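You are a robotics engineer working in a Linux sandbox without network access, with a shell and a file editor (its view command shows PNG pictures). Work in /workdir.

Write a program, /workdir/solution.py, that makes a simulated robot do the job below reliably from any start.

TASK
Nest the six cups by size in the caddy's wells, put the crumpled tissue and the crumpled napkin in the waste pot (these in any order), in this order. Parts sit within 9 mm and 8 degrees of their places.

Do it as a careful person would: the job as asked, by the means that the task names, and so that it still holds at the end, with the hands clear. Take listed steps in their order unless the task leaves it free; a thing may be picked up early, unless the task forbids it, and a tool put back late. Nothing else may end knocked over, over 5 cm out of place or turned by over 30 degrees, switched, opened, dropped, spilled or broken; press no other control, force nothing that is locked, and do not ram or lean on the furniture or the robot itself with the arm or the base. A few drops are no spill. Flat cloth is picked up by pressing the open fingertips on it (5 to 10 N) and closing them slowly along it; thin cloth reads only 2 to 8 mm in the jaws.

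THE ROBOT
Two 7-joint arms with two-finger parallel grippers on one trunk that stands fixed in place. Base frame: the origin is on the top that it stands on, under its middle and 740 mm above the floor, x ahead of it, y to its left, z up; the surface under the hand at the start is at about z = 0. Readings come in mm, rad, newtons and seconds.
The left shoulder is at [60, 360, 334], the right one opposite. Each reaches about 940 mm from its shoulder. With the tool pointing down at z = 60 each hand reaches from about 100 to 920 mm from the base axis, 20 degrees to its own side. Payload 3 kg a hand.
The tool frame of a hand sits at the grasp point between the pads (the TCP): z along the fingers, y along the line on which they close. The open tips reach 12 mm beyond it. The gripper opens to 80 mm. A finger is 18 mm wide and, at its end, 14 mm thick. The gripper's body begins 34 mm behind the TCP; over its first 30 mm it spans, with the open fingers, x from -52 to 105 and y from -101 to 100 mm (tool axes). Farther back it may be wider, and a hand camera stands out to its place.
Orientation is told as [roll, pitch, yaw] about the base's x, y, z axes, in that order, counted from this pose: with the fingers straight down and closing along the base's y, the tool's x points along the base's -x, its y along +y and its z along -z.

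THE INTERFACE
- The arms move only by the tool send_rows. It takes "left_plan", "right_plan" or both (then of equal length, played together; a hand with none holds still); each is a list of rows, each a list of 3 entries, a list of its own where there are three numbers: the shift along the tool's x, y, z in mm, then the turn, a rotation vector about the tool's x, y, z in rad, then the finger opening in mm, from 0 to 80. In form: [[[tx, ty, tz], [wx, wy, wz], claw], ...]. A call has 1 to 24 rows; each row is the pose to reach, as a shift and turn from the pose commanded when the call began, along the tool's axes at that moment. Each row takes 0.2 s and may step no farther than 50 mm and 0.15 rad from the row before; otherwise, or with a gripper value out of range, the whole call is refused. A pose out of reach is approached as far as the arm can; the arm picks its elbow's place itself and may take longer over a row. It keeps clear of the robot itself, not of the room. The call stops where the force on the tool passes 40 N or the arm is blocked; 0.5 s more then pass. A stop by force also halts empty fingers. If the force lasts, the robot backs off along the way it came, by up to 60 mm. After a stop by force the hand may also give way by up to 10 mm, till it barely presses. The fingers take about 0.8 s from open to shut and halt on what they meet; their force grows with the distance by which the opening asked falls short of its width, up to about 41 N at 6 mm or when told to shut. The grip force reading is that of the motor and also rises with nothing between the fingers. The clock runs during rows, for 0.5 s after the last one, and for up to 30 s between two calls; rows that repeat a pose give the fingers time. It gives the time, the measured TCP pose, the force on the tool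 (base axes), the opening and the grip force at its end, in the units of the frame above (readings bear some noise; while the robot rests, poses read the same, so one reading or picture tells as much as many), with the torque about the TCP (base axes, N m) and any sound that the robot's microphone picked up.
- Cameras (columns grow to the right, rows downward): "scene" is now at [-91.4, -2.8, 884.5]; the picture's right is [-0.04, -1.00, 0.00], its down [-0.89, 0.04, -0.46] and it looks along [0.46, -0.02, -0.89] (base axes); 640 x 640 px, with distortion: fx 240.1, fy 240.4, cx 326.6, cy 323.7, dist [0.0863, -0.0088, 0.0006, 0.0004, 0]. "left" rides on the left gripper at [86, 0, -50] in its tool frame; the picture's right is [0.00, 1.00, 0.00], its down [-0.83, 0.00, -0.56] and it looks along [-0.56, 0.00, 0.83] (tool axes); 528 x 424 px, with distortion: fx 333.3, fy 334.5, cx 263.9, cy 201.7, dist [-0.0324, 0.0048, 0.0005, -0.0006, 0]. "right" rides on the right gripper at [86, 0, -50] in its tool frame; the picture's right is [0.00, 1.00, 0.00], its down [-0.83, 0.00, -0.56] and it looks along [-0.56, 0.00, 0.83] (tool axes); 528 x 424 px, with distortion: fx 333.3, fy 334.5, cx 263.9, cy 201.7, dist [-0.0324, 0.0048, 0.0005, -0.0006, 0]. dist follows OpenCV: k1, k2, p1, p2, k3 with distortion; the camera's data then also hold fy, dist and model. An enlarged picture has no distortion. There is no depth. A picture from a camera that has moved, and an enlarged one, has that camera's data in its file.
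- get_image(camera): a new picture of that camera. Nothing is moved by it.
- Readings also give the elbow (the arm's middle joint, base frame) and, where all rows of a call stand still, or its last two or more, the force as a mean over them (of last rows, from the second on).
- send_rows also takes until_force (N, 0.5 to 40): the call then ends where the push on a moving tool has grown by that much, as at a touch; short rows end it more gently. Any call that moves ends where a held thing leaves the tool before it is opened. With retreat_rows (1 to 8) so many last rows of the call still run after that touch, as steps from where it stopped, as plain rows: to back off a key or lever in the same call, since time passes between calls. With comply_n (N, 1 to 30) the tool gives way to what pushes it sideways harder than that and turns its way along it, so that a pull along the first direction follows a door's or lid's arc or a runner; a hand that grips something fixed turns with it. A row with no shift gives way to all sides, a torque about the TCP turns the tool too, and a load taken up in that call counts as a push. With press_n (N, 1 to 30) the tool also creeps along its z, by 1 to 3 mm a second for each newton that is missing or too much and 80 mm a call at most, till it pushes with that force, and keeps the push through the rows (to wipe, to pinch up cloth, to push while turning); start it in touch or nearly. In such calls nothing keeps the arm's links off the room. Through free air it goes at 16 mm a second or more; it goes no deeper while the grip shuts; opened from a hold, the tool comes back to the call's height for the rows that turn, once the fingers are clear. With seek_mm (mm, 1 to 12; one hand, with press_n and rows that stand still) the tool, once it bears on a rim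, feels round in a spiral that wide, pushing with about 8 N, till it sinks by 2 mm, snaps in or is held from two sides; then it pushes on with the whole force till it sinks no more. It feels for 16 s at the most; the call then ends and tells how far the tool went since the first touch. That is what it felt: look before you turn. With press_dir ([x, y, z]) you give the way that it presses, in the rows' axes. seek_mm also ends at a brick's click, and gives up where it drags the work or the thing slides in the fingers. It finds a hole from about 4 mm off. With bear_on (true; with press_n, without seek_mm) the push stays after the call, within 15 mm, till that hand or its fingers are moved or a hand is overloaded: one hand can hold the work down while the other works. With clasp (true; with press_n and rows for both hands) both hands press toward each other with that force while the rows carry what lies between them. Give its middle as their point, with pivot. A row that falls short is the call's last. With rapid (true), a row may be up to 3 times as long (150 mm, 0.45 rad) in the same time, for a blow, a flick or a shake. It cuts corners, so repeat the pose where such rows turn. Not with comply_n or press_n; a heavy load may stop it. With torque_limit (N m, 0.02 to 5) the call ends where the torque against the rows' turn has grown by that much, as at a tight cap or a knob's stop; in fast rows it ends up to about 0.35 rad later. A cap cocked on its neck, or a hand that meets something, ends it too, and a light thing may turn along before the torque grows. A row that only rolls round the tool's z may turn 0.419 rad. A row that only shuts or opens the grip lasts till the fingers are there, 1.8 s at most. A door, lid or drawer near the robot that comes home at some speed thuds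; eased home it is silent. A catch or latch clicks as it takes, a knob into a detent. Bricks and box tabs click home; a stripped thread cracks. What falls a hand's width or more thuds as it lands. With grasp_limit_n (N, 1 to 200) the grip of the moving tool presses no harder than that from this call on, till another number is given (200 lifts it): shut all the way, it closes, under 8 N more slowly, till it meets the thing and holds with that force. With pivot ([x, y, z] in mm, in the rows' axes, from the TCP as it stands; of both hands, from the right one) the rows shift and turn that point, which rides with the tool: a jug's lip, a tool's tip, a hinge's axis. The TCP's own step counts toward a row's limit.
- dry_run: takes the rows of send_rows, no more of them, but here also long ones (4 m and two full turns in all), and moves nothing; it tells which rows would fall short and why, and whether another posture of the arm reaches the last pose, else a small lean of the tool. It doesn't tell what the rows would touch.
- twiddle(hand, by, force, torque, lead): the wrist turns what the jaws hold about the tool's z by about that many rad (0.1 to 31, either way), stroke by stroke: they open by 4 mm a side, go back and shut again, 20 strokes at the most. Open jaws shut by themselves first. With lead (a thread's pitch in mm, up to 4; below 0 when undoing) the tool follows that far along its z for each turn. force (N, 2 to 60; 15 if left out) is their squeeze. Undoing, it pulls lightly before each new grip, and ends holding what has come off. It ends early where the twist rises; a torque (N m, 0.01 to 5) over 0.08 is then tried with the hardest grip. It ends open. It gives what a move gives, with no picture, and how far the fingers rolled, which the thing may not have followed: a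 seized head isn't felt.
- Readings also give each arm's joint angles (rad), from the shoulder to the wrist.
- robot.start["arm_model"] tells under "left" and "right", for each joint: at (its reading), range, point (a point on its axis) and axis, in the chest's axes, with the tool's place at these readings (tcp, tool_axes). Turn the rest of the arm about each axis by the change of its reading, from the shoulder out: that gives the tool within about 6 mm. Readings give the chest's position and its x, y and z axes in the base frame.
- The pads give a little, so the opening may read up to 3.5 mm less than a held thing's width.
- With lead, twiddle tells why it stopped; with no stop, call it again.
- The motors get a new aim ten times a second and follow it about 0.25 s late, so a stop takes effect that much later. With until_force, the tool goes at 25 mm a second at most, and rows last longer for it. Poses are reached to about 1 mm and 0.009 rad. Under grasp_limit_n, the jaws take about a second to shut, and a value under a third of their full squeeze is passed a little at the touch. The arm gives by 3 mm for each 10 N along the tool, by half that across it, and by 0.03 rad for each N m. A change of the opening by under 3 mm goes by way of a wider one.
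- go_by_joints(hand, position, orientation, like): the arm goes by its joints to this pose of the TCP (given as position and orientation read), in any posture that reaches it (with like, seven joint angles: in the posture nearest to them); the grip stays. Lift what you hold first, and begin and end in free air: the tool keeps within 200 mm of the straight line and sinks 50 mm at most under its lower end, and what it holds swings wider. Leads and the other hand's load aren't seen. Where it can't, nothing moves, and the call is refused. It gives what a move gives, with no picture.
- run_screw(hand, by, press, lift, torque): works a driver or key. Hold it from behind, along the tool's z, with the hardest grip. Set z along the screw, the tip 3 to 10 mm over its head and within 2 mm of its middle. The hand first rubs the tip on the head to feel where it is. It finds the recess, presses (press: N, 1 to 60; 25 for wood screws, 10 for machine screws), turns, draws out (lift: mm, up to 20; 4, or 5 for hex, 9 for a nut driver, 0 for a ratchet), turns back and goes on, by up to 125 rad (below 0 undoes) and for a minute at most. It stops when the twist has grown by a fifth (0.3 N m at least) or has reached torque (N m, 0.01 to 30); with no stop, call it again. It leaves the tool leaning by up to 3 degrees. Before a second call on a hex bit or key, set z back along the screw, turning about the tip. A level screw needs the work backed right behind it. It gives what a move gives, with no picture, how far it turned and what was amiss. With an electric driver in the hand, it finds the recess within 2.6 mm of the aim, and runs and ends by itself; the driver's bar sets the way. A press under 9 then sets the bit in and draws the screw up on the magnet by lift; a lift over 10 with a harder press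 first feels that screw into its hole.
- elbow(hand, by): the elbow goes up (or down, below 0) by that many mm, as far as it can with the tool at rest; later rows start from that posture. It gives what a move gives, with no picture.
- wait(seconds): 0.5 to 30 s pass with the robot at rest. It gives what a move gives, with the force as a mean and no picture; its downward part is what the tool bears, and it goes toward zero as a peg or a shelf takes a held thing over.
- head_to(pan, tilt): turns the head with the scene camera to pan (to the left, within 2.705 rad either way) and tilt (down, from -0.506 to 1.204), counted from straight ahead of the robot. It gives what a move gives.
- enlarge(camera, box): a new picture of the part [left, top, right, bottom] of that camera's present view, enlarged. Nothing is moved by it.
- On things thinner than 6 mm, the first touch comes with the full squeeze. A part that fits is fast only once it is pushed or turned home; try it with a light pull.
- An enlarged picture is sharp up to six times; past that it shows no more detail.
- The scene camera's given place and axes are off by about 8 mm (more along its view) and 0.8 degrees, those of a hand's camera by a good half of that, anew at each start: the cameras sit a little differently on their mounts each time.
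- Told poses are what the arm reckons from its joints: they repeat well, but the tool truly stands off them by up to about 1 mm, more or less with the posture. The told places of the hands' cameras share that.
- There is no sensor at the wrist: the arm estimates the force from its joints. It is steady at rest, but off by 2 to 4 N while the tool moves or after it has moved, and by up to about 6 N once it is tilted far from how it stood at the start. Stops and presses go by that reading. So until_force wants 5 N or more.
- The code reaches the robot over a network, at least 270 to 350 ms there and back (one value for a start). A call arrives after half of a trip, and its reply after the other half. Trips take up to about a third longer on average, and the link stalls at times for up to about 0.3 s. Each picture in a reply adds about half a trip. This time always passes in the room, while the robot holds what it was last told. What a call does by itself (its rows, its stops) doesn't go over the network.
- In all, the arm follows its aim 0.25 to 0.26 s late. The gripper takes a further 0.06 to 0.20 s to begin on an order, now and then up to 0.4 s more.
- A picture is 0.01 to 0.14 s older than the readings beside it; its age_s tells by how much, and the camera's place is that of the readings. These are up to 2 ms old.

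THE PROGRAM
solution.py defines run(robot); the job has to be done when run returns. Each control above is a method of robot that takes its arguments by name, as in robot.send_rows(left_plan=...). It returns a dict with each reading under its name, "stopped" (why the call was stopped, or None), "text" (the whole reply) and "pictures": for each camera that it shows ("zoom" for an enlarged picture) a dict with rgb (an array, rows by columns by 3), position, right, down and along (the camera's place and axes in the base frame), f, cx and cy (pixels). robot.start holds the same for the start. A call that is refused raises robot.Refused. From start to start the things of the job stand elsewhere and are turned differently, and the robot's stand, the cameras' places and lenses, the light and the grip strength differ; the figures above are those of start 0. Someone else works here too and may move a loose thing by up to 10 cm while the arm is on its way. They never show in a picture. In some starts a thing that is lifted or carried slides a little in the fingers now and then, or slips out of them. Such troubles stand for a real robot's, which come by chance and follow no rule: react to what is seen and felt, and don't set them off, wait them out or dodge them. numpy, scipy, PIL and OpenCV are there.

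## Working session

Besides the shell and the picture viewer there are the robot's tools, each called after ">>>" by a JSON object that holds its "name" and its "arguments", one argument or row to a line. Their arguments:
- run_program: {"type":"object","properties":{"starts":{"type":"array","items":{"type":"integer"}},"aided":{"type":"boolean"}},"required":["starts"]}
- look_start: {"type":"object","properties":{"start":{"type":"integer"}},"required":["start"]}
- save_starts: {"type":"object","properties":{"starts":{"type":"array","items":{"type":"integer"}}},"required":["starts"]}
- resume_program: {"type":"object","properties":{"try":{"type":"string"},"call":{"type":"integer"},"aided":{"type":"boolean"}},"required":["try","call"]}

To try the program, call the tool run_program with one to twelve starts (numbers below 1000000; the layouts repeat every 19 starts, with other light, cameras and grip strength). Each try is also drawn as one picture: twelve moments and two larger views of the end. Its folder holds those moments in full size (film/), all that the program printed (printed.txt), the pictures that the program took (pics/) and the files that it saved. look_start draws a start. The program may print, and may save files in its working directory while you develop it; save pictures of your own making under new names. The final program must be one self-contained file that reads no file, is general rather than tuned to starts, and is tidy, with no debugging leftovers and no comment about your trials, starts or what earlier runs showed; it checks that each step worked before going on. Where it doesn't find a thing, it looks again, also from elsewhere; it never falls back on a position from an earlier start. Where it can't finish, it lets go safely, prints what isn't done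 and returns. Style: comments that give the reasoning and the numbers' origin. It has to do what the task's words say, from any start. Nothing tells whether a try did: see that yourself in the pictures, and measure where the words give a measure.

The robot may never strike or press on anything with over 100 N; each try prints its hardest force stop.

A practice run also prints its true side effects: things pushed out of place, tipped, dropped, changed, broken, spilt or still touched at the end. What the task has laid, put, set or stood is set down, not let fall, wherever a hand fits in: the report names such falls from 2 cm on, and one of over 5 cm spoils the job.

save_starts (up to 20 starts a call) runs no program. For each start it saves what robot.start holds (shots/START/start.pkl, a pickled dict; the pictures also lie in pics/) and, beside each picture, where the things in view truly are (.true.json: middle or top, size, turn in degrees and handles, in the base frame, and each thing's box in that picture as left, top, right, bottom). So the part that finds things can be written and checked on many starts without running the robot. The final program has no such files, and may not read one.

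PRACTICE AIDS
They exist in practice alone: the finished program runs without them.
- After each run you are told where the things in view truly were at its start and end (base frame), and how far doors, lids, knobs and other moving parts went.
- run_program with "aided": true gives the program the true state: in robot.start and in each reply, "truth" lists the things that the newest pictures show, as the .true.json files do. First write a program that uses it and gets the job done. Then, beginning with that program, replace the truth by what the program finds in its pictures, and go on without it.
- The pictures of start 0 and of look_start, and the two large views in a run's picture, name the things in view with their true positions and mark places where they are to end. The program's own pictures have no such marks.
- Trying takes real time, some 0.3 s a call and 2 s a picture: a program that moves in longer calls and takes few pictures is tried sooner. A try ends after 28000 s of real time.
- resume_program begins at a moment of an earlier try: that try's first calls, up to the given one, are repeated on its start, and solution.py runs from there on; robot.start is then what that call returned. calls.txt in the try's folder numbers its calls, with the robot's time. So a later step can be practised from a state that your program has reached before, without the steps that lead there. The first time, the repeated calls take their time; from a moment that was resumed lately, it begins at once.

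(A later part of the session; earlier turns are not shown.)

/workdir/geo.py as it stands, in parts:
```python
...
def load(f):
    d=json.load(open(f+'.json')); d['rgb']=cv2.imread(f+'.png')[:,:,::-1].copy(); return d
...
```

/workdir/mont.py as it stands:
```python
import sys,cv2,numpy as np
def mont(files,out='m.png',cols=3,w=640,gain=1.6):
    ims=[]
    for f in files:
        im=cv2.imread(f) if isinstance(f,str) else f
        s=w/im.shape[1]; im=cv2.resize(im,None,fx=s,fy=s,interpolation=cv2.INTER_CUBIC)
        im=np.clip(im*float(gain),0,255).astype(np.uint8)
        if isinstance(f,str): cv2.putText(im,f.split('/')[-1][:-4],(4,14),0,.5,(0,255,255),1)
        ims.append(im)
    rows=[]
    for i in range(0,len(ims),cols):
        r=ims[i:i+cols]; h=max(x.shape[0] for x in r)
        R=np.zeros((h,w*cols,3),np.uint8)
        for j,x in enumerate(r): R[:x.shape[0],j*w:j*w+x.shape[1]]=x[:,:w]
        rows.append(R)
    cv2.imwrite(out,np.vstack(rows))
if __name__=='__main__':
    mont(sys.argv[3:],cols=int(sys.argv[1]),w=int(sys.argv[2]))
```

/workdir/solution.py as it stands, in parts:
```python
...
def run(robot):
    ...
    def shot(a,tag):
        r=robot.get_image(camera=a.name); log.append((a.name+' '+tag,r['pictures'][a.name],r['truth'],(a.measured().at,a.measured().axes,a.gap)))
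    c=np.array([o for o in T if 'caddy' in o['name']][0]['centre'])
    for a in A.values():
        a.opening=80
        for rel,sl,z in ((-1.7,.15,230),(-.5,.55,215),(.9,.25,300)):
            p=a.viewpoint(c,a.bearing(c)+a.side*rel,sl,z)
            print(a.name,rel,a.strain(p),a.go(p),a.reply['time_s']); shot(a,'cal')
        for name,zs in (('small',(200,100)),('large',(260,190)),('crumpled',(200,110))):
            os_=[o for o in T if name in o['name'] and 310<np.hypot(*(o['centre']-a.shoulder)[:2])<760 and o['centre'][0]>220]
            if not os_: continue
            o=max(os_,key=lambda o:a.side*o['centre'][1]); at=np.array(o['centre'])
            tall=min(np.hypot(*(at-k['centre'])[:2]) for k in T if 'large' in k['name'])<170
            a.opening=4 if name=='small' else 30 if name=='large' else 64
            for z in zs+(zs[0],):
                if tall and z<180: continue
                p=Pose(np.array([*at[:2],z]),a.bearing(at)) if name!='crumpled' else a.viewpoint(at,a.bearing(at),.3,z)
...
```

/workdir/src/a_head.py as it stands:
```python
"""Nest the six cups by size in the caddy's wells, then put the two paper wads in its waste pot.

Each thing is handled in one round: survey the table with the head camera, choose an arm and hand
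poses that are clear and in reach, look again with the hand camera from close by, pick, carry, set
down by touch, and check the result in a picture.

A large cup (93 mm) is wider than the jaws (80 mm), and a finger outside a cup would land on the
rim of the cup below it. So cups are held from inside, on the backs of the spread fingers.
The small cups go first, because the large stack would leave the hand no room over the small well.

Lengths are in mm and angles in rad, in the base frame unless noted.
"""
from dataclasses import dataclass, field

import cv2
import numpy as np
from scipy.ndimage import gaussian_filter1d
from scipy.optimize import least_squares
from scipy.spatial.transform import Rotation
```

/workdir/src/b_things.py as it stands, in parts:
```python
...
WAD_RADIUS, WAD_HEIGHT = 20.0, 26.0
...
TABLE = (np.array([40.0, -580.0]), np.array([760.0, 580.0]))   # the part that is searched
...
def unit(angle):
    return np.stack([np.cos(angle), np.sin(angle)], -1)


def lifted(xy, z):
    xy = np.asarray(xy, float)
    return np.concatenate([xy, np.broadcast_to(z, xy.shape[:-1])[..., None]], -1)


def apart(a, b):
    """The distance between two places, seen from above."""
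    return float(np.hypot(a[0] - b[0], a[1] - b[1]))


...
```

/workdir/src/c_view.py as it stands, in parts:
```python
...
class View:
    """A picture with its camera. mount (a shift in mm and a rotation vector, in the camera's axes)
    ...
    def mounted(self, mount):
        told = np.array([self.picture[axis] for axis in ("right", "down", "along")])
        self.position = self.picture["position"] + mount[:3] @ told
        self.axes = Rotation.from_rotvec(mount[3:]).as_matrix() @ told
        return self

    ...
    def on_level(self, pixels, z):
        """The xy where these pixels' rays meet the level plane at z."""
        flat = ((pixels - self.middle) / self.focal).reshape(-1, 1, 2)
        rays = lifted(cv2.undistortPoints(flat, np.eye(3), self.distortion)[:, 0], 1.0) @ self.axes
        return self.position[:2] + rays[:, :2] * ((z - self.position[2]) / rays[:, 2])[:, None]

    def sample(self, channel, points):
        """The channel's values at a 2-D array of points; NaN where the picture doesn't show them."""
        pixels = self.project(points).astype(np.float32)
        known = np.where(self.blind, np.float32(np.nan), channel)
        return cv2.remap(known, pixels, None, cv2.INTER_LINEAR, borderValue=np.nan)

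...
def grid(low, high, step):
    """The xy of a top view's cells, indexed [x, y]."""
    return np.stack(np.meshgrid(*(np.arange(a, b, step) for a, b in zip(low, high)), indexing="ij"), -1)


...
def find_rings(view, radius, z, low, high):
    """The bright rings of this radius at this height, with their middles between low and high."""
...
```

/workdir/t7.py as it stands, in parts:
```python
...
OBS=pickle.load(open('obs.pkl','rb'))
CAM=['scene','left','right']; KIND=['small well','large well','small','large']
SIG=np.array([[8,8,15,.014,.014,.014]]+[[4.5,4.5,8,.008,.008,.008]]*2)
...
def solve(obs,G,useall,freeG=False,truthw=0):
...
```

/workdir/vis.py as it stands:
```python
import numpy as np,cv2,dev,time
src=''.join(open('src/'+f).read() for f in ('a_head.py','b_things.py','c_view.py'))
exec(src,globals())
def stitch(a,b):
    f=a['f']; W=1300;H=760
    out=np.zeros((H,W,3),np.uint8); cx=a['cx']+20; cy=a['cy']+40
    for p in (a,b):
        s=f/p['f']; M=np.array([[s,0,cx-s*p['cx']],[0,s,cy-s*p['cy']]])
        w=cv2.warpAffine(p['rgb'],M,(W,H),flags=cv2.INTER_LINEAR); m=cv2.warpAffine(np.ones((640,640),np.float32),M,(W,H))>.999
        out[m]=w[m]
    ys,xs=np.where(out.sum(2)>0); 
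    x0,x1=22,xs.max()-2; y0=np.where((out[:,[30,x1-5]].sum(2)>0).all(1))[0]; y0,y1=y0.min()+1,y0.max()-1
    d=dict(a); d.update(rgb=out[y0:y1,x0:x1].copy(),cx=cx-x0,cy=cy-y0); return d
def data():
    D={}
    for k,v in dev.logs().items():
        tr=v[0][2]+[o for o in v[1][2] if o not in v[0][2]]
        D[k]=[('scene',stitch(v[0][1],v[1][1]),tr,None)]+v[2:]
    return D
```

```bash
cd /workdir; cat > t8.py <<'E'
from t7 import *
np.set_printoptions(precision=1,suppress=True,linewidth=200)
G=np.array([[27.7,36.4],[35.85,48.4],[28.85,67],[44.55,154]])
for k,obs in OBS.items():
    M,dX,_,rms=solve(obs,G,False); M2,*_=solve(obs,G,True,False,.3)
    print(k,'rms %.2f'%rms,'landmarks',abs(dX).max(0))
    for m,m2 in zip(M,M2): print('   ',m[:3],m[3:]*1000,'|',(m-m2)[:3],(m-m2)[3:]*1000)
    e=[]
    for cam,use,V,n,x,r in obs:
        if use: continue
        V.mounted(M[CAM.index(cam)]); R,z=G[KIND.index(n)]; P=V.on_level(r.pixels,z)
        f=least_squares(lambda p:np.linalg.norm(P-p[:2],axis=1)-p[2],[*x,R]).x
        e.append(f-[*x,R])
    e=np.array(e); print('   test err mean',e.mean(0),'max',abs(e).max(0))
E
time python3 t8.py
```

```text
11 rms 0.18 landmarks [5.3 6.3]
    [1.5 2.7 6.5] [-6.   0.   8.2] | [ 7.5 -3.6 -1.6] [ 3.7  9.5 18.3]
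    [-2.9  1.2 -5.3] [-1.4 -4.2 19.4] | [-0.8  1.6 -0.3] [-4.2 -4.8 20. ]
    [ 3.8 -6.3 -0.4] [ 7.6  2.  14.4] | [ 0.7 -2.   1.3] [ 5.8  0.4 19.4]
   test err mean [-0.7  0.4 -0.1] max [5.2 2.3 0.8]
16 rms 0.24 landmarks [4.2 4.3]
    [-11.   -1.8  -5.1] [-14.6 -13.9  -6. ] | [-9.5 -1.8  0.9] [  1.   -8.5 -16.5]
    [4.2 3.9 2.5] [ -1.5  10.4 -16.5] | [ 2.5 -0.5 -0.2] [  2.   10.4 -17.1]
    [-4.8 -0.2 -5. ] [ -4.3   0.3 -20.4] | [ 0.6  2.2 -0.6] [ -7.1   3.9 -18.2]
   test err mean [ 0.1 -0.   0.1] max [4.5 5.  0.5]
24 rms 0.19 landmarks [5.8 7.9]
    [ -6.5   0.1 -13.5] [ -8.  -23.1 -22. ] | [-9.3  0.4  1.2] [ -2.4 -13.  -25. ]
    [-0.7 -1.7  3.5] [ 12.6   8.7 -23.6] | [ 1.3 -0.9  0.4] [  2.8   7.3 -26.8]
    [-3.4 -1.1  1.7] [  6.3   9.9 -24.3] | [ 1.7 -0.2 -0.1] [  0.4   8.5 -27.1]
   test err mean [ 0.2  1.2 -0.1] max [4.  2.  0.3]
32 rms 0.19 landmarks [0.7 1.3]
    [-9.2  7.  13.1] [ -4.5  -9.4 -10. ] | [-1.3  3.1 -0.4] [-3.3 -2.2 -4.6]
    [ 3.9 -4.5  2.1] [10.3  3.8 -0.3] | [ 0.7 -0.4  0.2] [ 1.3  2.7 -5.5]
    [2.5 0.2 0.9] [ 2.2 13.2  3.1] | [ 2.3 -0.1  1. ] [ 0.2  7.9 -4.8]
   test err mean [-0.   1.7 -0.1] max [1.7 3.3 0.3]
46 rms 0.18 landmarks [4.8 3.3]
    [-0.4  5.  -9.5] [ -8.9 -15.3  18.6] | [3.2 2.7 1.7] [-2.6  4.5 12.3]
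    [ 1.6  2.7 -1.7] [-8.4 -4.   7.8] | [0.2 0.2 0.4] [-0.8 -1.2 14. ]
    [-1.1  0.2 -4.9] [  4.5 -14.1  16.2] | [-2.  -0.3 -0. ] [ 0.7 -7.7 13. ]
   test err mean [-0.2 -0.5  0.1] max [3.5 1.8 0.3]
6 rms 0.21 landmarks [2.2 1.8]
    [-0.7 -9.4  1.6] [5.5 0.1 5. ] | [-0.3  1.2  0.7] [-1.2 -0.5  5.4]
    [2.9 1.4 7.2] [-3.  10.9 -4.4] | [ 3.5 -0.5 -0.3] [ 1.9 10.3  5.2]
    [-2.1  2.  -3.8] [0.6 4.1 7.4] | [-2.1  0.9 -0.6] [-2.3 -6.5  3.5]
   test err mean [0.5 1.  0.3] max [1.2 3.3 0.7]
real	0m6.934s
user	0m13.662s
sys	0m0.036s
```

```bash
cd /workdir; cat > t8.py <<'E'
from t7 import *
import sys
np.set_printoptions(precision=1,suppress=True,linewidth=200)
G=np.array([[27.7,36.4],[35.85,48.4],[28.85,67],[44.55,154]])
def solve2(obs,sel,sp,sr,sc,srad):
    obs=[o for o in obs if sel(o)]
    keys=sorted({(o[3],*np.round(o[4])) for o in obs}); idx=[keys.index((o[3],*np.round(o[4]))) for o in obs]
    views=list({id(o[2]):0 for o in obs if o[0]!='scene'})
    X0=np.zeros((len(keys),2))
    for i,o in zip(idx,obs): X0[i]=o[4]
    n=2*len(keys)
    def res(p):
        M=p[:18].reshape(3,6)*SIG; X=p[18:18+n].reshape(-1,2); E=p[18+n:].reshape(-1,6)*([sp]*3+[sr]*3)
        out=[p[:18],p[18+n:]]
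        for i,(cam,_,V,nm,x,r) in zip(idx,obs):
            V.mounted(M[CAM.index(cam)]+(E[views.index(id(V))] if cam!='scene' else 0)); R,z=G[KIND.index(nm)]
            out.append((np.linalg.norm(V.on_level(r.pixels[::6],z)-X[i],axis=1)-R)/sc)
        return np.concatenate(out)
    f=least_squares(res,np.r_[np.zeros(18),X0.ravel(),np.zeros(6*len(views))],loss='soft_l1',f_scale=2)
    return f.x[:18].reshape(3,6)*SIG,f.x[18:18+n].reshape(-1,2)-X0,f.x[18+n:].reshape(-1,6)
for name,sel,sp,sr,sc in (('cal',lambda o:o[1],.6,.002,.5),('cal',lambda o:o[1],.01,.0001,2.5),('cal',lambda o:o[1],1,.004,.5),('all',lambda o:not(o[3]=='small' and o[2].position[2]<160),.6,.002,.5),('all',lambda o:not(o[3]=='small' and o[2].position[2]<160),.01,.0001,2.5)):
  print(name,sp,sr,sc)
  for k,obs in OBS.items():
    M,dX,E=solve2(obs,sel,sp,sr,sc,0)
    e=[]
    for cam,use,V,n,x,r in obs:
        if use: continue
        V.mounted(M[CAM.index(cam)]); R,z=G[KIND.index(n)]; P=V.on_level(r.pixels,z)
        f=least_squares(lambda p:np.linalg.norm(P-p[:2],axis=1)-p[2],[*x,R]).x
        if apart(V.position,x)<110: e.append(f-[*x,R])
    e=np.array(e); print('  ',k,'landmarks',abs(dX).max(0),'test err mean',e.mean(0),'max',abs(e).max(0),'E',E.std(0),'roll',M[:,5]*1000)
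E
time python3 t8.py
```

```text
cal 0.6 0.002 0.5
   11 landmarks [1.7 2.3] test err mean [0.2 1.  0. ] max [1.5 2.2 0.4] E [0.3 0.3 0.5 0.5 0.3 0.2] roll [-4.1  6.   2.8]
   16 landmarks [1. 1.] test err mean [0.  0.5 0.2] max [0.5 1.1 0.6] E [0.2 0.6 0.5 0.6 0.3 0.3] roll [11.8  0.8  0.1]
   24 landmarks [0.8 0.6] test err mean [-0.1  1.1  0. ] max [0.5 1.6 0.1] E [0.3 0.3 0.5 0.5 0.2 0.3] roll [0.6 0.9 1.7]
   32 landmarks [1.2 2. ] test err mean [-0.4  1.9 -0.2] max [1.5 2.5 0.4] E [0.2 0.1 0.3 0.1 0.6 0.2] roll [-4.5  4.8  8.7]
   46 landmarks [1.4 0.9] test err mean [0.1 0.9 0.1] max [0.7 1.5 0.2] E [0.4 0.2 0.3 0.3 0.2 0.2] roll [ 8.7 -2.4  4.9]
   6 landmarks [2.1 1.1] test err mean [-0.   0.9  0.3] max [0.8 1.4 0.5] E [0.4 0.4 0.5 0.4 0.4 0.3] roll [ 2.3 -6.5  5. ]
cal 0.01 0.0001 2.5
   11 landmarks [1.1 2.1] test err mean [-0.2  0.7 -0.1] max [1.9 1.6 0.3] E [0. 0. 0. 0. 0. 0.] roll [-5.7  5.1 -1.4]
   16 landmarks [1.8 0.7] test err mean [0.1 0.9 0.1] max [1.4 1.6 0.2] E [0. 0. 0. 0. 0. 0.] roll [ 7.7  0.1 -3. ]
   24 landmarks [1.1 0.8] test err mean [-0.1  1.   0. ] max [0.7 1.9 0.1] E [0. 0. 0. 0. 0. 0.] roll [-0.2  0.  -0.2]
   32 landmarks [0.2 1.9] test err mean [0.2 1.7 0.1] max [1.3 2.5 0.1] E [0. 0. 0. 0. 0. 0.] roll [-7.9  2.5  4.8]
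   46 landmarks [0.7 0.6] test err mean [-0.1  0.6  0. ] max [0.6 1.5 0.3] E [0. 0. 0. 0. 0. 0.] roll [ 6.6 -3.9  3.5]
   6 landmarks [3.1 2.1] test err mean [0.4 1.1 0.3] max [1.3 2.5 0.7] E [0. 0. 0. 0. 0. 0.] roll [ 4.9 -4.2  6.1]
cal 1 0.004 0.5
   11 landmarks [1.5 1.8] test err mean [0.2 0.9 0.1] max [1.5 2.1 0.4] E [0.2 0.1 0.4 0.3 0.3 0.2] roll [-4.7  5.1  2.4]
   16 landmarks [0.9 0.8] test err mean [0.2 0.6 0.2] max [0.6 1.3 0.6] E [0.2 0.3 0.4 0.4 0.3 0.4] roll [12.3  0.7  0.3]
   24 landmarks [1.3 0.8] test err mean [-0.   1.2 -0. ] max [0.5 1.5 0.1] E [0.2 0.2 0.4 0.6 0.3 0.3] roll [0.5 1.3 1.7]
   32 landmarks [1.4 1.2] test err mean [-0.3  1.8 -0.2] max [1.1 2.4 0.5] E [0.2 0.1 0.2 0.2 0.8 0.2] roll [-4.8  4.2  7.5]
   46 landmarks [1.4 0.7] test err mean [0.1 0.9 0.1] max [0.8 1.5 0.2] E [0.3 0.2 0.2 0.2 0.2 0.2] roll [ 8.8 -2.2  4.2]
   6 landmarks [2.3 1.2] test err mean [-0.2  0.8  0.3] max [0.9 1.3 0.5] E [0.2 0.3 0.4 0.3 0.3 0.3] roll [ 2.6 -5.6  4.7]
all 0.6 0.002 0.5
   11 landmarks [0.7 1.1] test err mean [0.2 1.  0. ] max [0.9 1.3 0.3] E [0.3 0.3 0.4 0.4 0.2 0.2] roll [-8.6  1.1 -3.1]
   16 landmarks [0.7 0.5] test err mean [-0.1  0.2  0.1] max [0.7 0.6 0.2] E [0.3 0.5 0.5 0.4 0.3 0.2] roll [10.7 -0.6 -1.6]
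   24 landmarks [0.8 0.9] test err mean [-0.1  0.9 -0. ] max [0.7 1.3 0.1] E [0.3 0.3 0.4 0.3 0.2 0.2] roll [3.2 3.1 4.1]
   32 landmarks [1.2 2. ] test err mean [-0.   1.6 -0. ] max [1.4 2.  0.1] E [0.2 0.2 0.3 0.1 0.4 0.2] roll [-4.6  5.3  8.2]
   46 landmarks [0.8 0.8] test err mean [-0.3  0.5  0. ] max [0.7 1.  0.2] E [0.4 0.3 0.3 0.2 0.2 0.2] roll [ 6.8 -5.5  2.2]
   6 landmarks [1.7 0.7] test err mean [-0.5  0.5  0.1] max [1.  0.8 0.2] E [0.5 0.4 0.5 0.4 0.5 0.2] roll [ 0.3 -8.5  3. ]
all 0.01 0.0001 2.5
   11 landmarks [0.9 1.2] test err mean [-0.2  0.8 -0. ] max [1.  1.5 0.2] E [0. 0. 0. 0. 0. 0.] roll [-9.8 -0.2 -4.3]
   16 landmarks [0.6 0.6] test err mean [-0.3  0.4  0. ] max [0.8 0.7 0.1] E [0. 0. 0. 0. 0. 0.] roll [10.9  0.7 -1.5]
   24 landmarks [0.7 1.1] test err mean [-0.3  0.9 -0. ] max [0.7 1.4 0.1] E [0. 0. 0. 0. 0. 0.] roll [2.7 2.8 2.7]
   32 landmarks [0.8 2. ] test err mean [0.1 1.6 0.1] max [1.  2.2 0.1] E [0. 0. 0. 0. 0. 0.] roll [-5.9  4.7  7.6]
   46 landmarks [0.7 1. ] test err mean [-0.2  0.5  0. ] max [0.5 1.1 0.2] E [0. 0. 0. 0. 0. 0.] roll [ 6.4 -5.4  2.9]
   6 landmarks [2.6 1.3] test err mean [-0.   0.8  0.1] max [0.7 1.4 0.3] E [0. 0. 0. 0. 0. 0.] roll [ 0.5 -8.1  3.6]
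real	0m26.346s
user	0m48.299s
sys	0m0.082s
```

```bash
cd /workdir; sed -i 's/^SMALL = .*/SMALL = CupSize("small", 67.0, 28.85, 21.0, 10.8, 0.0, 27.7, 36.4, 4.0, 23.0, 1.0)/; s/^LARGE = .*/LARGE = CupSize("large", 154.0, 44.55, 30.0, 13.5, -79.0, 35.85, 48.4, 24.0, 55.0, 3.0)/' src/b_things.py
cat > t9.py <<'E'
from vis import *
import mont
D=data(); ims=[]
for k,v in D.items():
  for t,p,tr,h in v:
    V=View(p)
    for o in tr:
        if 'crumpled' in o['name'] and (t=='scene' or 'crumpled' in t):
            c=np.array(o['centre'][:2]); cells=grid(c-55,c+55,.7); P=lifted(cells,14.)
            im=np.stack([np.nan_to_num(V.sample(p['rgb'][...,i].astype(np.float32),P)) for i in (2,1,0)],-1)
            im=im*110/max(np.median(im),20)
            l=cv2.GaussianBlur(V.light,(0,0),1.0); g=np.hypot(cv2.Sobel(l,cv2.CV_32F,1,0),cv2.Sobel(l,cv2.CV_32F,0,1))/8
            g=np.nan_to_num(V.sample(g,P))
            ims.append(np.clip(np.hstack([im,np.repeat(g[...,None]*4000,3,2)]),0,255).astype(np.uint8))
print(len(ims)); mont.mont(ims,cols=6,w=316,gain=1)
E
python3 t9.py
```

```text
34
```

View /workdir/m.png

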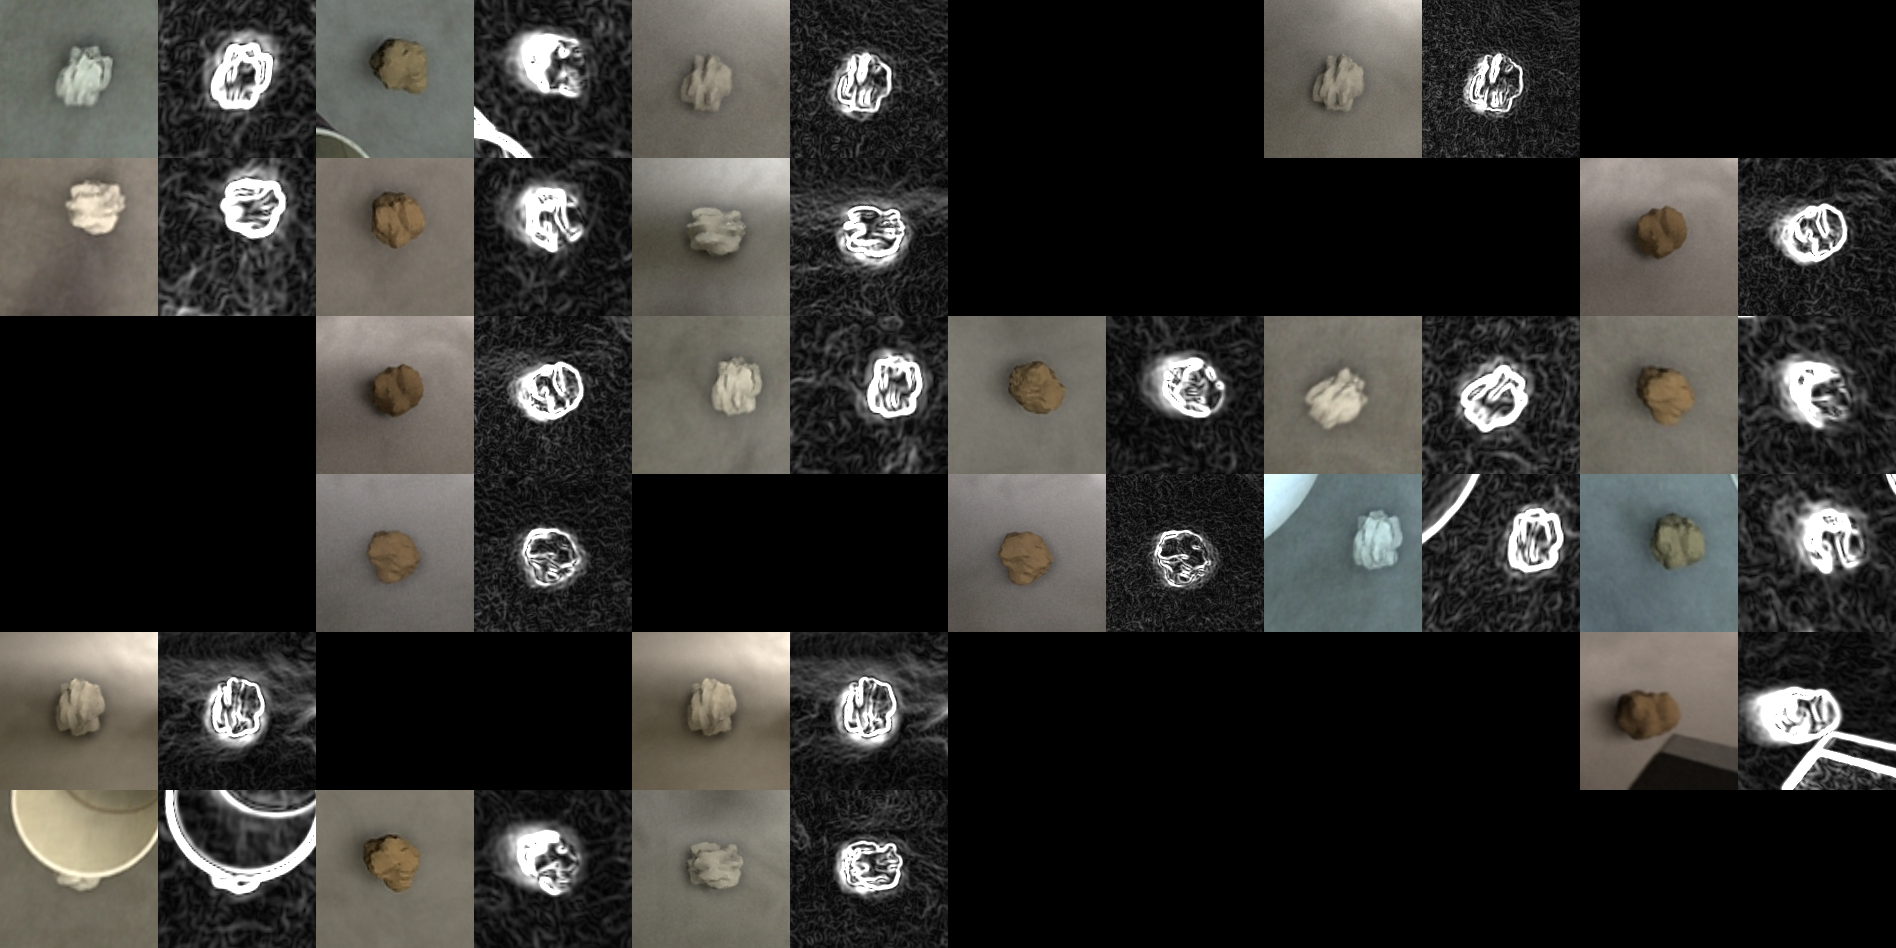

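```bash
cd /workdir; python3 - <<'E'
s=open('src/c_view.py').read()
s+='''

def disc(diameter):
    return cv2.getStructuringElement(cv2.MORPH_ELLIPSE, (diameter, diameter))


def find_wads(view, low, high, z=WAD_HEIGHT / 2):
    """The outlines of crumpled things. The white tissue can be as grey as the table, so wads are
    told by their crisp creases: the table's own shades are all soft."""
    cells = grid(np.subtract(low, 40), np.add(high, 40), 1.0)
    creases = 0
    for channel, weight in ((view.light, 1.0), (view.warm, 0.5)):
        top = view.sample(cv2.GaussianBlur(channel, (0, 0), 0.8), lifted(cells, z))
        top = cv2.GaussianBlur(top, (5, 5), 0.8)
        slope = np.stack(np.gradient(top - cv2.GaussianBlur(top, (9, 9), 2.5)))
        creases = creases + weight * np.linalg.norm(slope, axis=0)
    if np.isnan(creases).all():
        return []
    marked = np.uint8(np.nan_to_num(creases) > max(0.008, 3.5 * np.nanmedian(creases)))
    solid = binary_fill_holes(cv2.morphologyEx(marked, cv2.MORPH_CLOSE, disc(7)))
    solid = cv2.morphologyEx(np.uint8(solid), cv2.MORPH_OPEN, disc(15))   # sheds lines and grain
    wads = []
    for outline in cv2.findContours(solid, cv2.RETR_EXTERNAL, cv2.CHAIN_APPROX_NONE)[0]:
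        wads.append((cells[outline[:, 0, 1], outline[:, 0, 0]], cv2.contourArea(outline)))
    view.dbg = creases, marked, solid, cells
    return wads
'''
open('src/c_view.py','w').write(s)
E
sed -i 's/import gaussian_filter1d/import binary_fill_holes, gaussian_filter1d/' src/a_head.py
cat > t9.py <<'E'
from vis import *
import mont
D=data(); ims=[];big=[]
for k,v in D.items():
  for t,p,tr,h in v:
    V=View(p)
    if not(t=='scene' or 'crumpled' in t): continue
    W=find_wads(V,*TABLE); cr,ma,so,cells=V.dbg
    vis=np.dstack([np.clip(np.nan_to_num(cr)*8000,0,255),ma*120,so*120]).astype(np.uint8)
    if t=='scene': big.append(vis[::-1,::-1])
    for o in tr:
        if 'crumpled' in o['name']:
            c=np.array(o['centre'][:2]); i,j=(c-cells[0,0]).astype(int)
            if np.isnan(cr[i,j]): continue
            ims.append(vis[i-50:i+50,j-50:j+50])
            for w,a in W:
                m=(w.max(0)+w.min(0))/2
                if apart(m,c)<35:
                    ext=np.ptp(w@unit(np.arange(36)*np.pi/36).T,axis=0)
                    print(k,t,o['name'][9:],(m-c).round(),a,ext.min().round(),ext.max().round(),(ext.argmin()*5-o['yaw'])%180,'noise %.4f'%np.nanmedian(cr))
mont.mont(ims,cols=9,w=200,gain=1); mont.mont(big,out='m2.png',cols=3,w=620,gain=1)
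E
python3 t9.py; python3 -c "
import cv2,numpy as np
a=cv2.imread('m.png');b=cv2.imread('m2.png');cv2.imwrite('m.png',np.vstack([a[:,:1800],b[:,:1800]]))"
```

```text
11 scene tissue [-1.  3.] 1796.0 42.0 55.0 96.0 noise 0.0044
11 scene napkin [-10.   2.] 1562.0 42.0 51.0 70.0 noise 0.0044
11 right crumpled tissue [ 4. -4.] 1208.5 36.0 44.0 91.0 noise 0.0080
11 right crumpled tissue [ 4. -4.] 1266.5 37.0 45.0 91.0 noise 0.0087
16 scene tissue [-20.  11.] 1796.5 47.0 51.0 94.0 noise 0.0039
16 scene napkin [-12.   1.] 1546.0 42.0 48.0 167.0 noise 0.0039
16 left crumpled tissue [-4.  4.] 1520.0 40.0 48.0 94.0 noise 0.0062
16 right crumpled napkin [-2.  2.] 1479.5 41.0 47.0 87.0 noise 0.0061
16 right crumpled napkin [-3.  1.] 1470.0 41.0 46.0 97.0 noise 0.0065
24 scene tissue [-6. 18.] 1626.5 42.0 49.0 86.0 noise 0.0041
24 scene napkin [-5.  6.] 1516.0 42.0 47.0 71.0 noise 0.0041
32 scene tissue [ 2. -5.] 1720.0 44.0 51.0 98.0 noise 0.0051
32 scene napkin [-1.  2.] 1464.5 39.0 48.0 91.0 noise 0.0051
32 left crumpled napkin [ 2. -2.] 1246.0 37.0 44.0 76.0 noise 0.0069
32 left crumpled napkin [ 3. -2.] 1267.0 37.0 44.0 81.0 noise 0.0073
46 scene tissue [-8. 24.] 1707.0 42.0 51.0 88.0 noise 0.0043
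46 scene napkin [-8. 12.] 1405.0 42.0 45.0 159.0 noise 0.0043
46 left crumpled tissue [-2.  0.] 1639.0 42.0 49.0 93.0 noise 0.0040
46 left crumpled tissue [-2.  0.] 1643.0 42.0 49.0 93.0 noise 0.0042
6 scene napkin [-4. -4.] 1589.5 40.0 51.0 72.0 noise 0.0031
6 right crumpled tissue [-2.  2.] 1373.5 37.0 48.0 87.0 noise 0.0056
```

View /workdir/m.png

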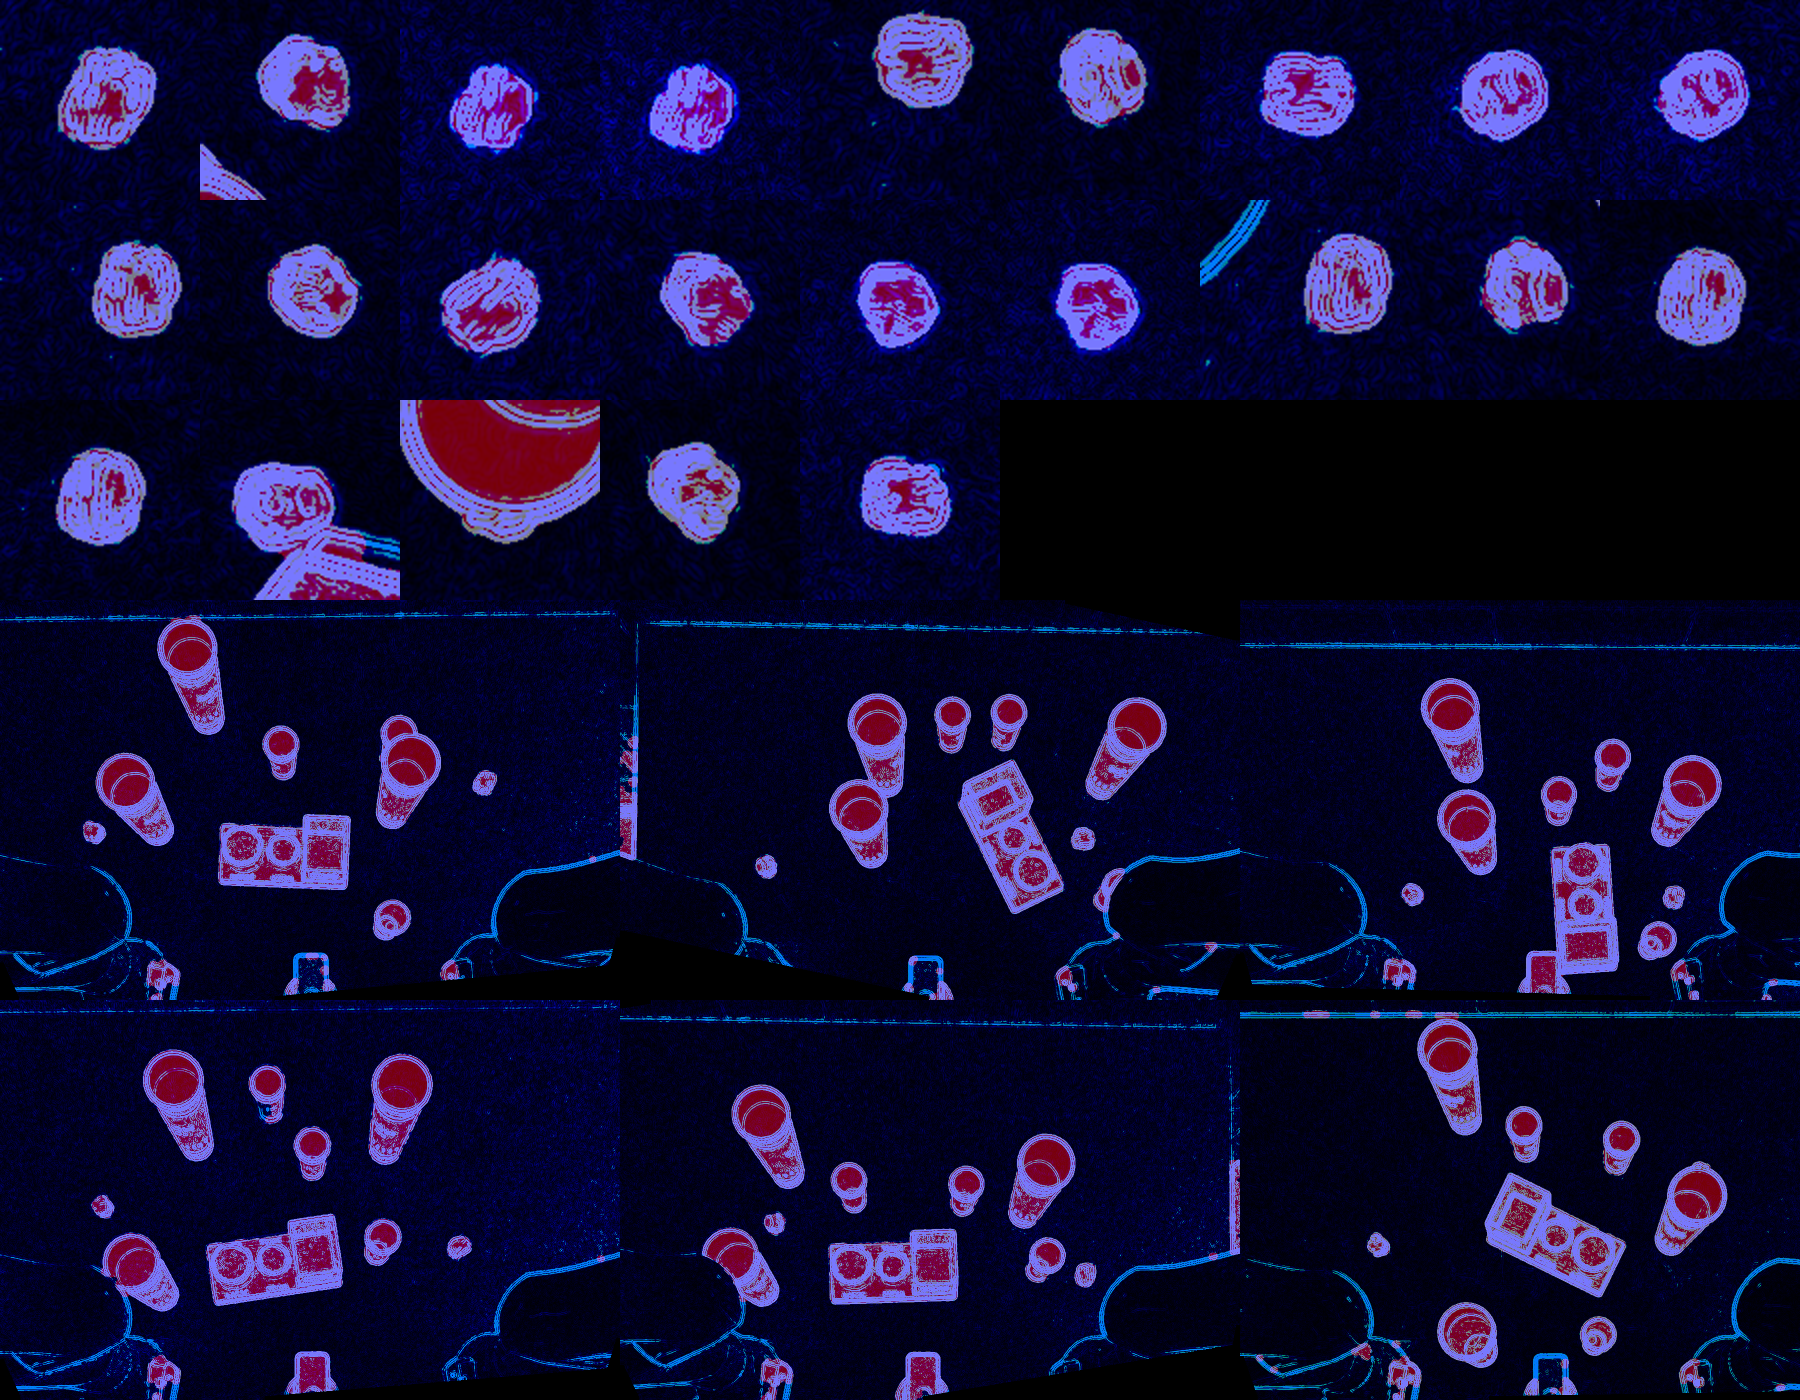

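```bash
cd /workdir; P=runs/004_start9/pics; Q=runs/005_start9/pics; python3 mont.py 5 400 $P/013_right.png $P/017_right.png $P/019_right.png $P/023_right.png $P/036_left.png $P/040_left.png $P/042_left.png $P/046_left.png $P/082_left.png $P/086_left.png $P/088_left.png $P/092_left.png $P/107_left.png $P/113_left.png $Q/168_right.png $Q/174_right.png $Q/178_right.png $Q/194_left.png $Q/200_left.png $Q/203_zoom.png
```

```text
(no output)
```

View /workdir/m.png

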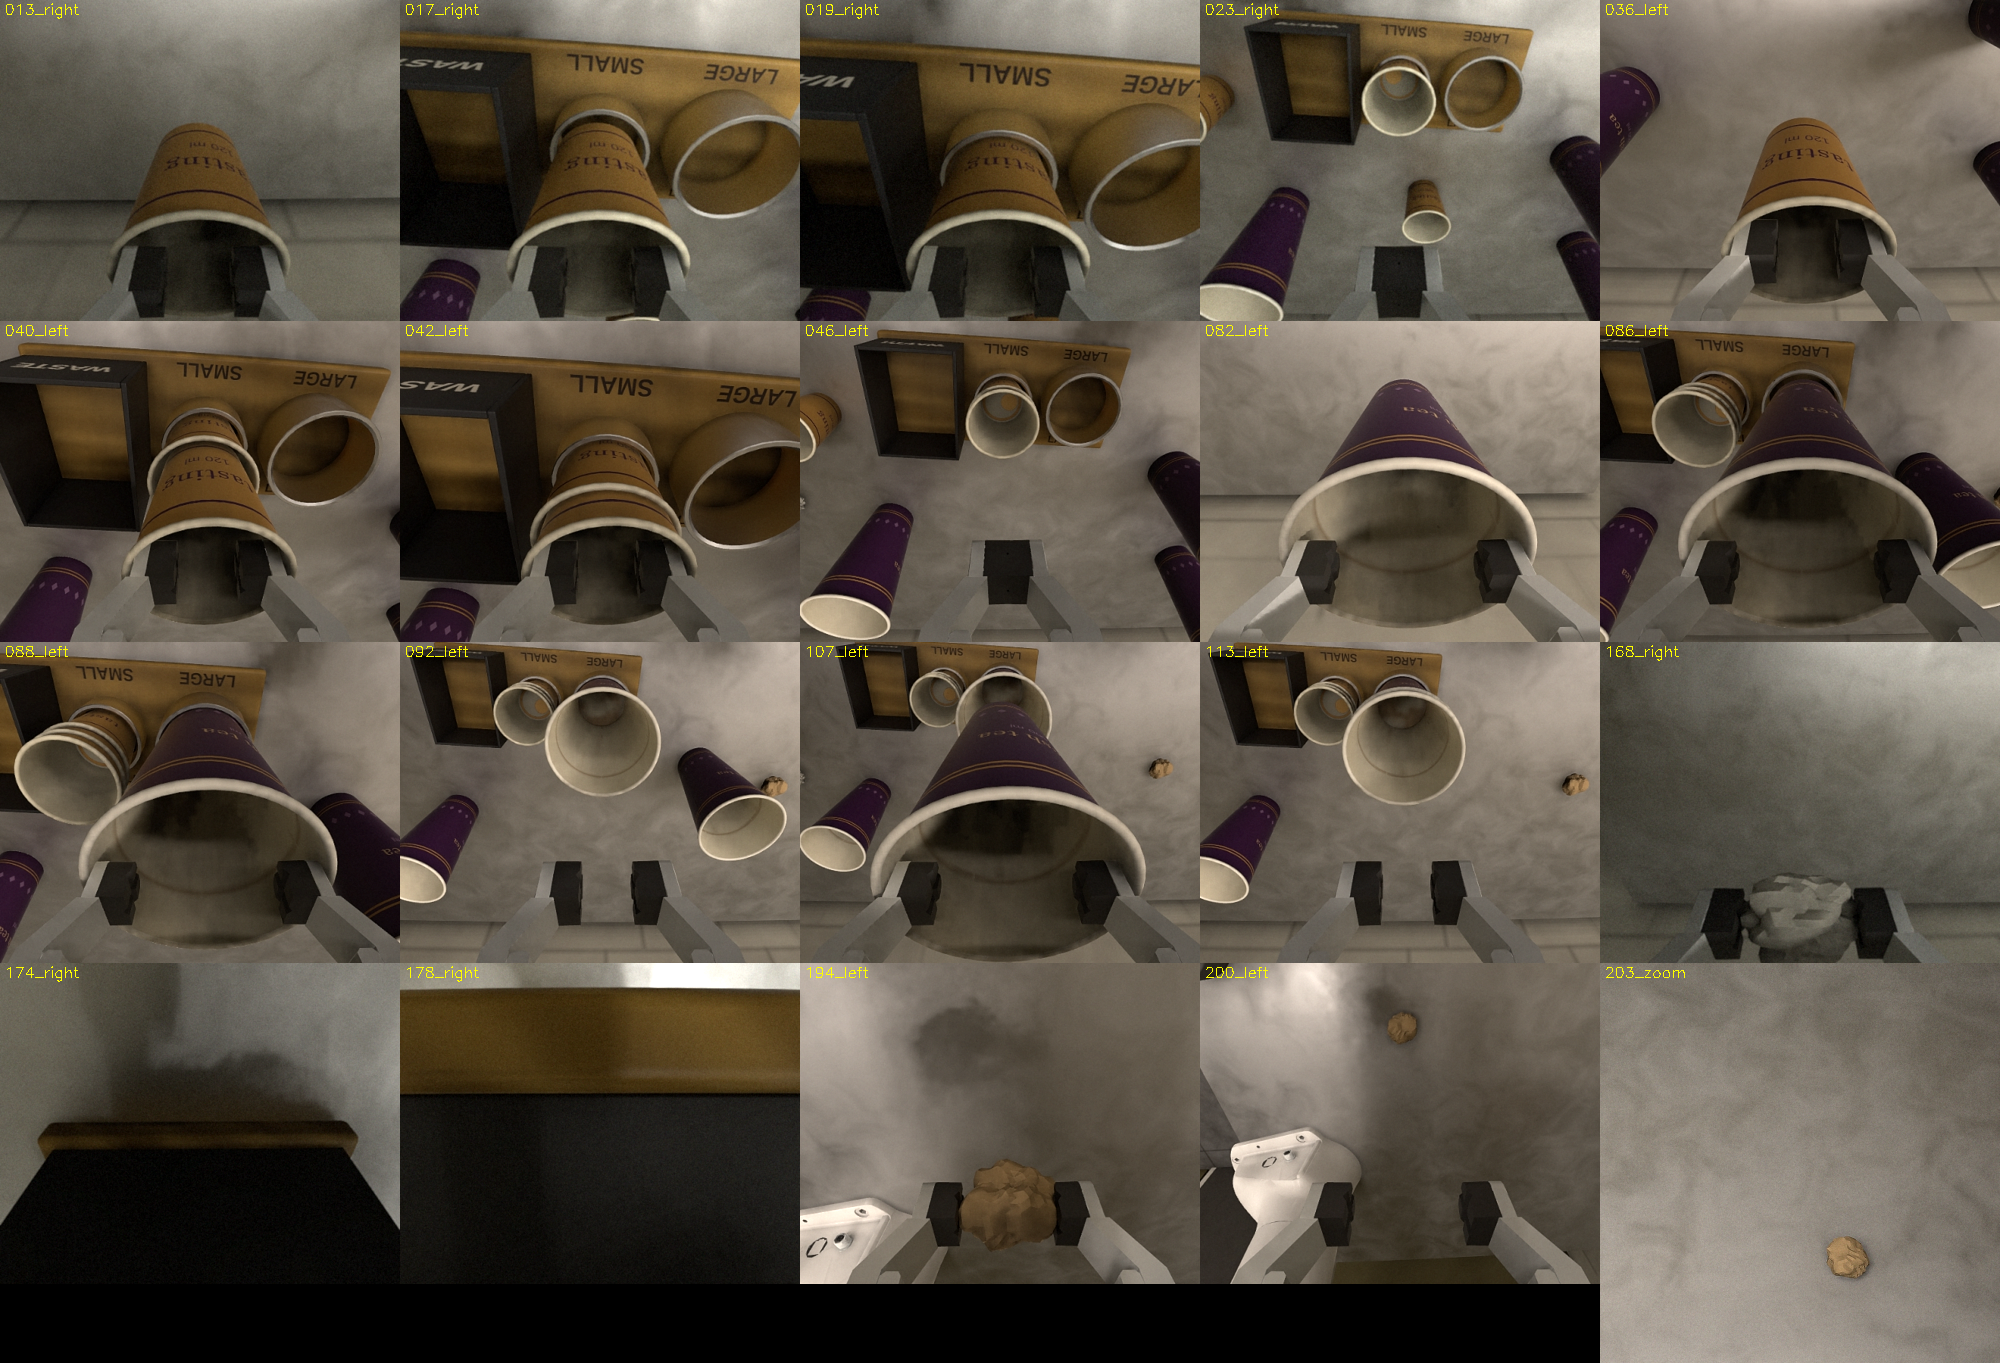

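```bash
cd /workdir; cat > t10.py <<'E'
from t7 import *
import mont
np.set_printoptions(precision=1,suppress=True,linewidth=200)
exec(open('t8.py').read().split("for name,sel")[0].split("import sys")[1])
D=data(); ims=[]
for k in ('32','6'):
    M,dX,E=solve2(OBS[k],lambda o:True,.6,.002,.5,0)
    V=View(D[k][0][1]).mounted(M[0]); cells=grid([-60,-520],[340,520],.6); 
    im=np.stack([np.nan_to_num(V.sample(V.picture['rgb'][...,i].astype(np.float32),lifted(cells,5.))) for i in (2,1,0)],-1)
    im=np.clip(im*1.3,0,255).astype(np.uint8)
    for x in range(0,340,50): im[int((x+60)/.6),::4]=(0,0,255)
    for y in range(-500,520,50): im[::4,int((y+520)/.6)]=(0,0,255) if y else (0,255,0)
    ims.append(im[::-1,::-1])
    for t,p,tr,h in D[k]:
        if t=='scene' or 'cal' in t: continue
        V=View(p).mounted(M[CAM.index(t.split()[0])])
        for S in (SMALL,LARGE):
            for s,r in find_rings(V,S.rim,S.height,V.position[:2]-150,V.position[:2]+150):
                if not r or r.share<.6 or apart(r.at,V.position)<70: continue
                a=np.arctan2(*(V.position[:2]-r.at)[::-1]); sp=unit(a+np.linspace(-.9,.9,15)); st=np.arange(12,40,.25)
                P=lifted(r.at+st[:,None]*sp[:,None],0.)
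                g=sum(abs(gaussian_filter1d(V.sample(c,P),2,axis=1,order=1)) for c in (V.light,V.warm))
                rr=st[np.nan_to_num(g).argmax(1)]; print(k,t,S.name,np.median(rr),rr)
mont.mont(ims,cols=1,w=1730,gain=1)
import pickle,json
for s in range(19):
    st=pickle.load(open(f'shots/{s}/start.pkl','rb')); V=View(st['pictures']['scene'])
    T=json.load(open(f'shots/{s}/pics/000_scene.true.json'))['things']
    cells=grid([640,-500],[900,500],3.); l=V.sample(V.light,lifted(cells,0.)); g=np.nanmedian(np.diff(l,axis=0),axis=1)
    print(s,'edge',cells[g.argmin(),0,0],'far',max(o['centre'][0] for o in T if 'centre' in o),end=' | ')
E
python3 t10.py
```

```text
32 left small small 20.75 [20.2 20.8 20.8 20.8 20.2 20.5 20.8 20.8 20.8 20.8 20.8 20.8 21.  21.  12.5]
32 left large small 20.5 [21.  20.8 21.  20.5 19.8 20.5 20.5 20.8 14.2 20.5 20.5 20.5 20.5 20.8 17.8]
32 left large large 28.0 [27.8 28.2 28.  28.  28.2 28.  27.8 28.  28.  28.  28.  28.  28.  28.5 28.2]
32 left large small 20.5 [34.  35.5 32.5 37.2 24.8 37.  14.2 20.2 20.5 20.5 19.8 19.8 20.2 20.5 14.5]
32 left large large 28.0 [28.  28.2 28.  28.  27.8 27.8 27.5 28.  28.  28.  28.  28.  28.5 28.2 28.2]
32 right small small 20.75 [20.5 20.8 20.8 20.8 21.  21.  21.2 21.2 21.2 21.5 24.2 12.5 12.8 13.2 14.2]
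32 right small small 21.5 [21.  21.  21.2 21.2 21.2 21.2 21.2 21.5 21.8 21.8 22.  21.5 21.5 21.8 22. ]
32 right large small 21.0 [20.5 20.8 20.5 20.5 20.8 20.8 21.  21.  20.8 21.5 21.8 21.5 21.5 21.2 21.5]
32 right large large 28.5 [27.5 28.  28.  28.  28.2 28.2 28.2 28.5 28.5 29.2 29.2 29.2 29.8 29.5 30.5]
32 right large small 21.0 [20.5 20.5 20.5 20.8 21.  21.  21.  21.  21.5 21.8 22.  21.5 22.  22.2 22.2]
32 right large large 28.5 [27.8 27.8 28.  28.  27.8 28.2 28.  28.5 28.8 29.  29.  29.  29.8 34.2 31. ]
6 left small small 20.75 [14.8 13.8 13.  12.8 21.  20.8 20.8 20.8 21.  20.8 20.8 21.  12.8 13.8 15. ]
6 left large small 20.75 [21.5 21.5 20.2 21.2 21.  21.  20.8 21.  20.8 20.8 20.8 20.5 20.5 20.8 20.5]
6 left large large 14.0 [17.  15.2 14.  13.  12.8 12.8 28.  28.  28.2 12.8 12.8 13.2 14.  15.  17. ]
6 left large large 28.5 [14.8 14.  28.5 28.5 28.5 28.5 28.2 28.5 28.2 28.5 28.5 28.8 29.  29.  28.8]
6 right small small 21.75 [13.  12.5 21.2 21.5 21.5 21.8 21.8 21.8 21.8 22.  22.  22.2 22.2 12.8 13.8]
6 right small small 22.25 [21.5 21.5 21.8 21.8 22.  22.  21.8 22.2 22.5 22.2 22.5 22.5 22.5 22.5 22.5]
6 right large large 29.75 [29.  29.  29.  29.2 29.8 29.5 29.8 29.8 30.  30.  30.2 30.2 30.5 30.5 30.5]
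6 right large large 29.75 [28.8 29.  29.  29.2 29.5 29.8 29.8 29.8 30.  30.2 30.5 30.5 30.8 31.  31. ]
0 edge 874.0 far 483.0 | 1 edge 784.0 far 591.0 | 2 edge 781.0 far 532.0 | 3 edge 802.0 far 525.0 | 4 edge 733.0 far 557.0 | 5 edge 754.0 far 484.0 | 6 edge 781.0 far 577.0 | 7 edge 787.0 far 631.0 | 8 edge 865.0 far 471.0 | 9 edge 763.0 far 599.0 | 10 edge 790.0 far 552.0 | 11 edge 778.0 far 579.0 | 12 edge 772.0 far 600.0 | 13 edge 784.0 far 582.0 | 14 edge 796.0 far 570.0 | 15 edge 778.0 far 531.0 | 16 edge 754.0 far 555.0 | 17 edge 739.0 far 457.0 | 18 edge 757.0 far 631.0 | 
```

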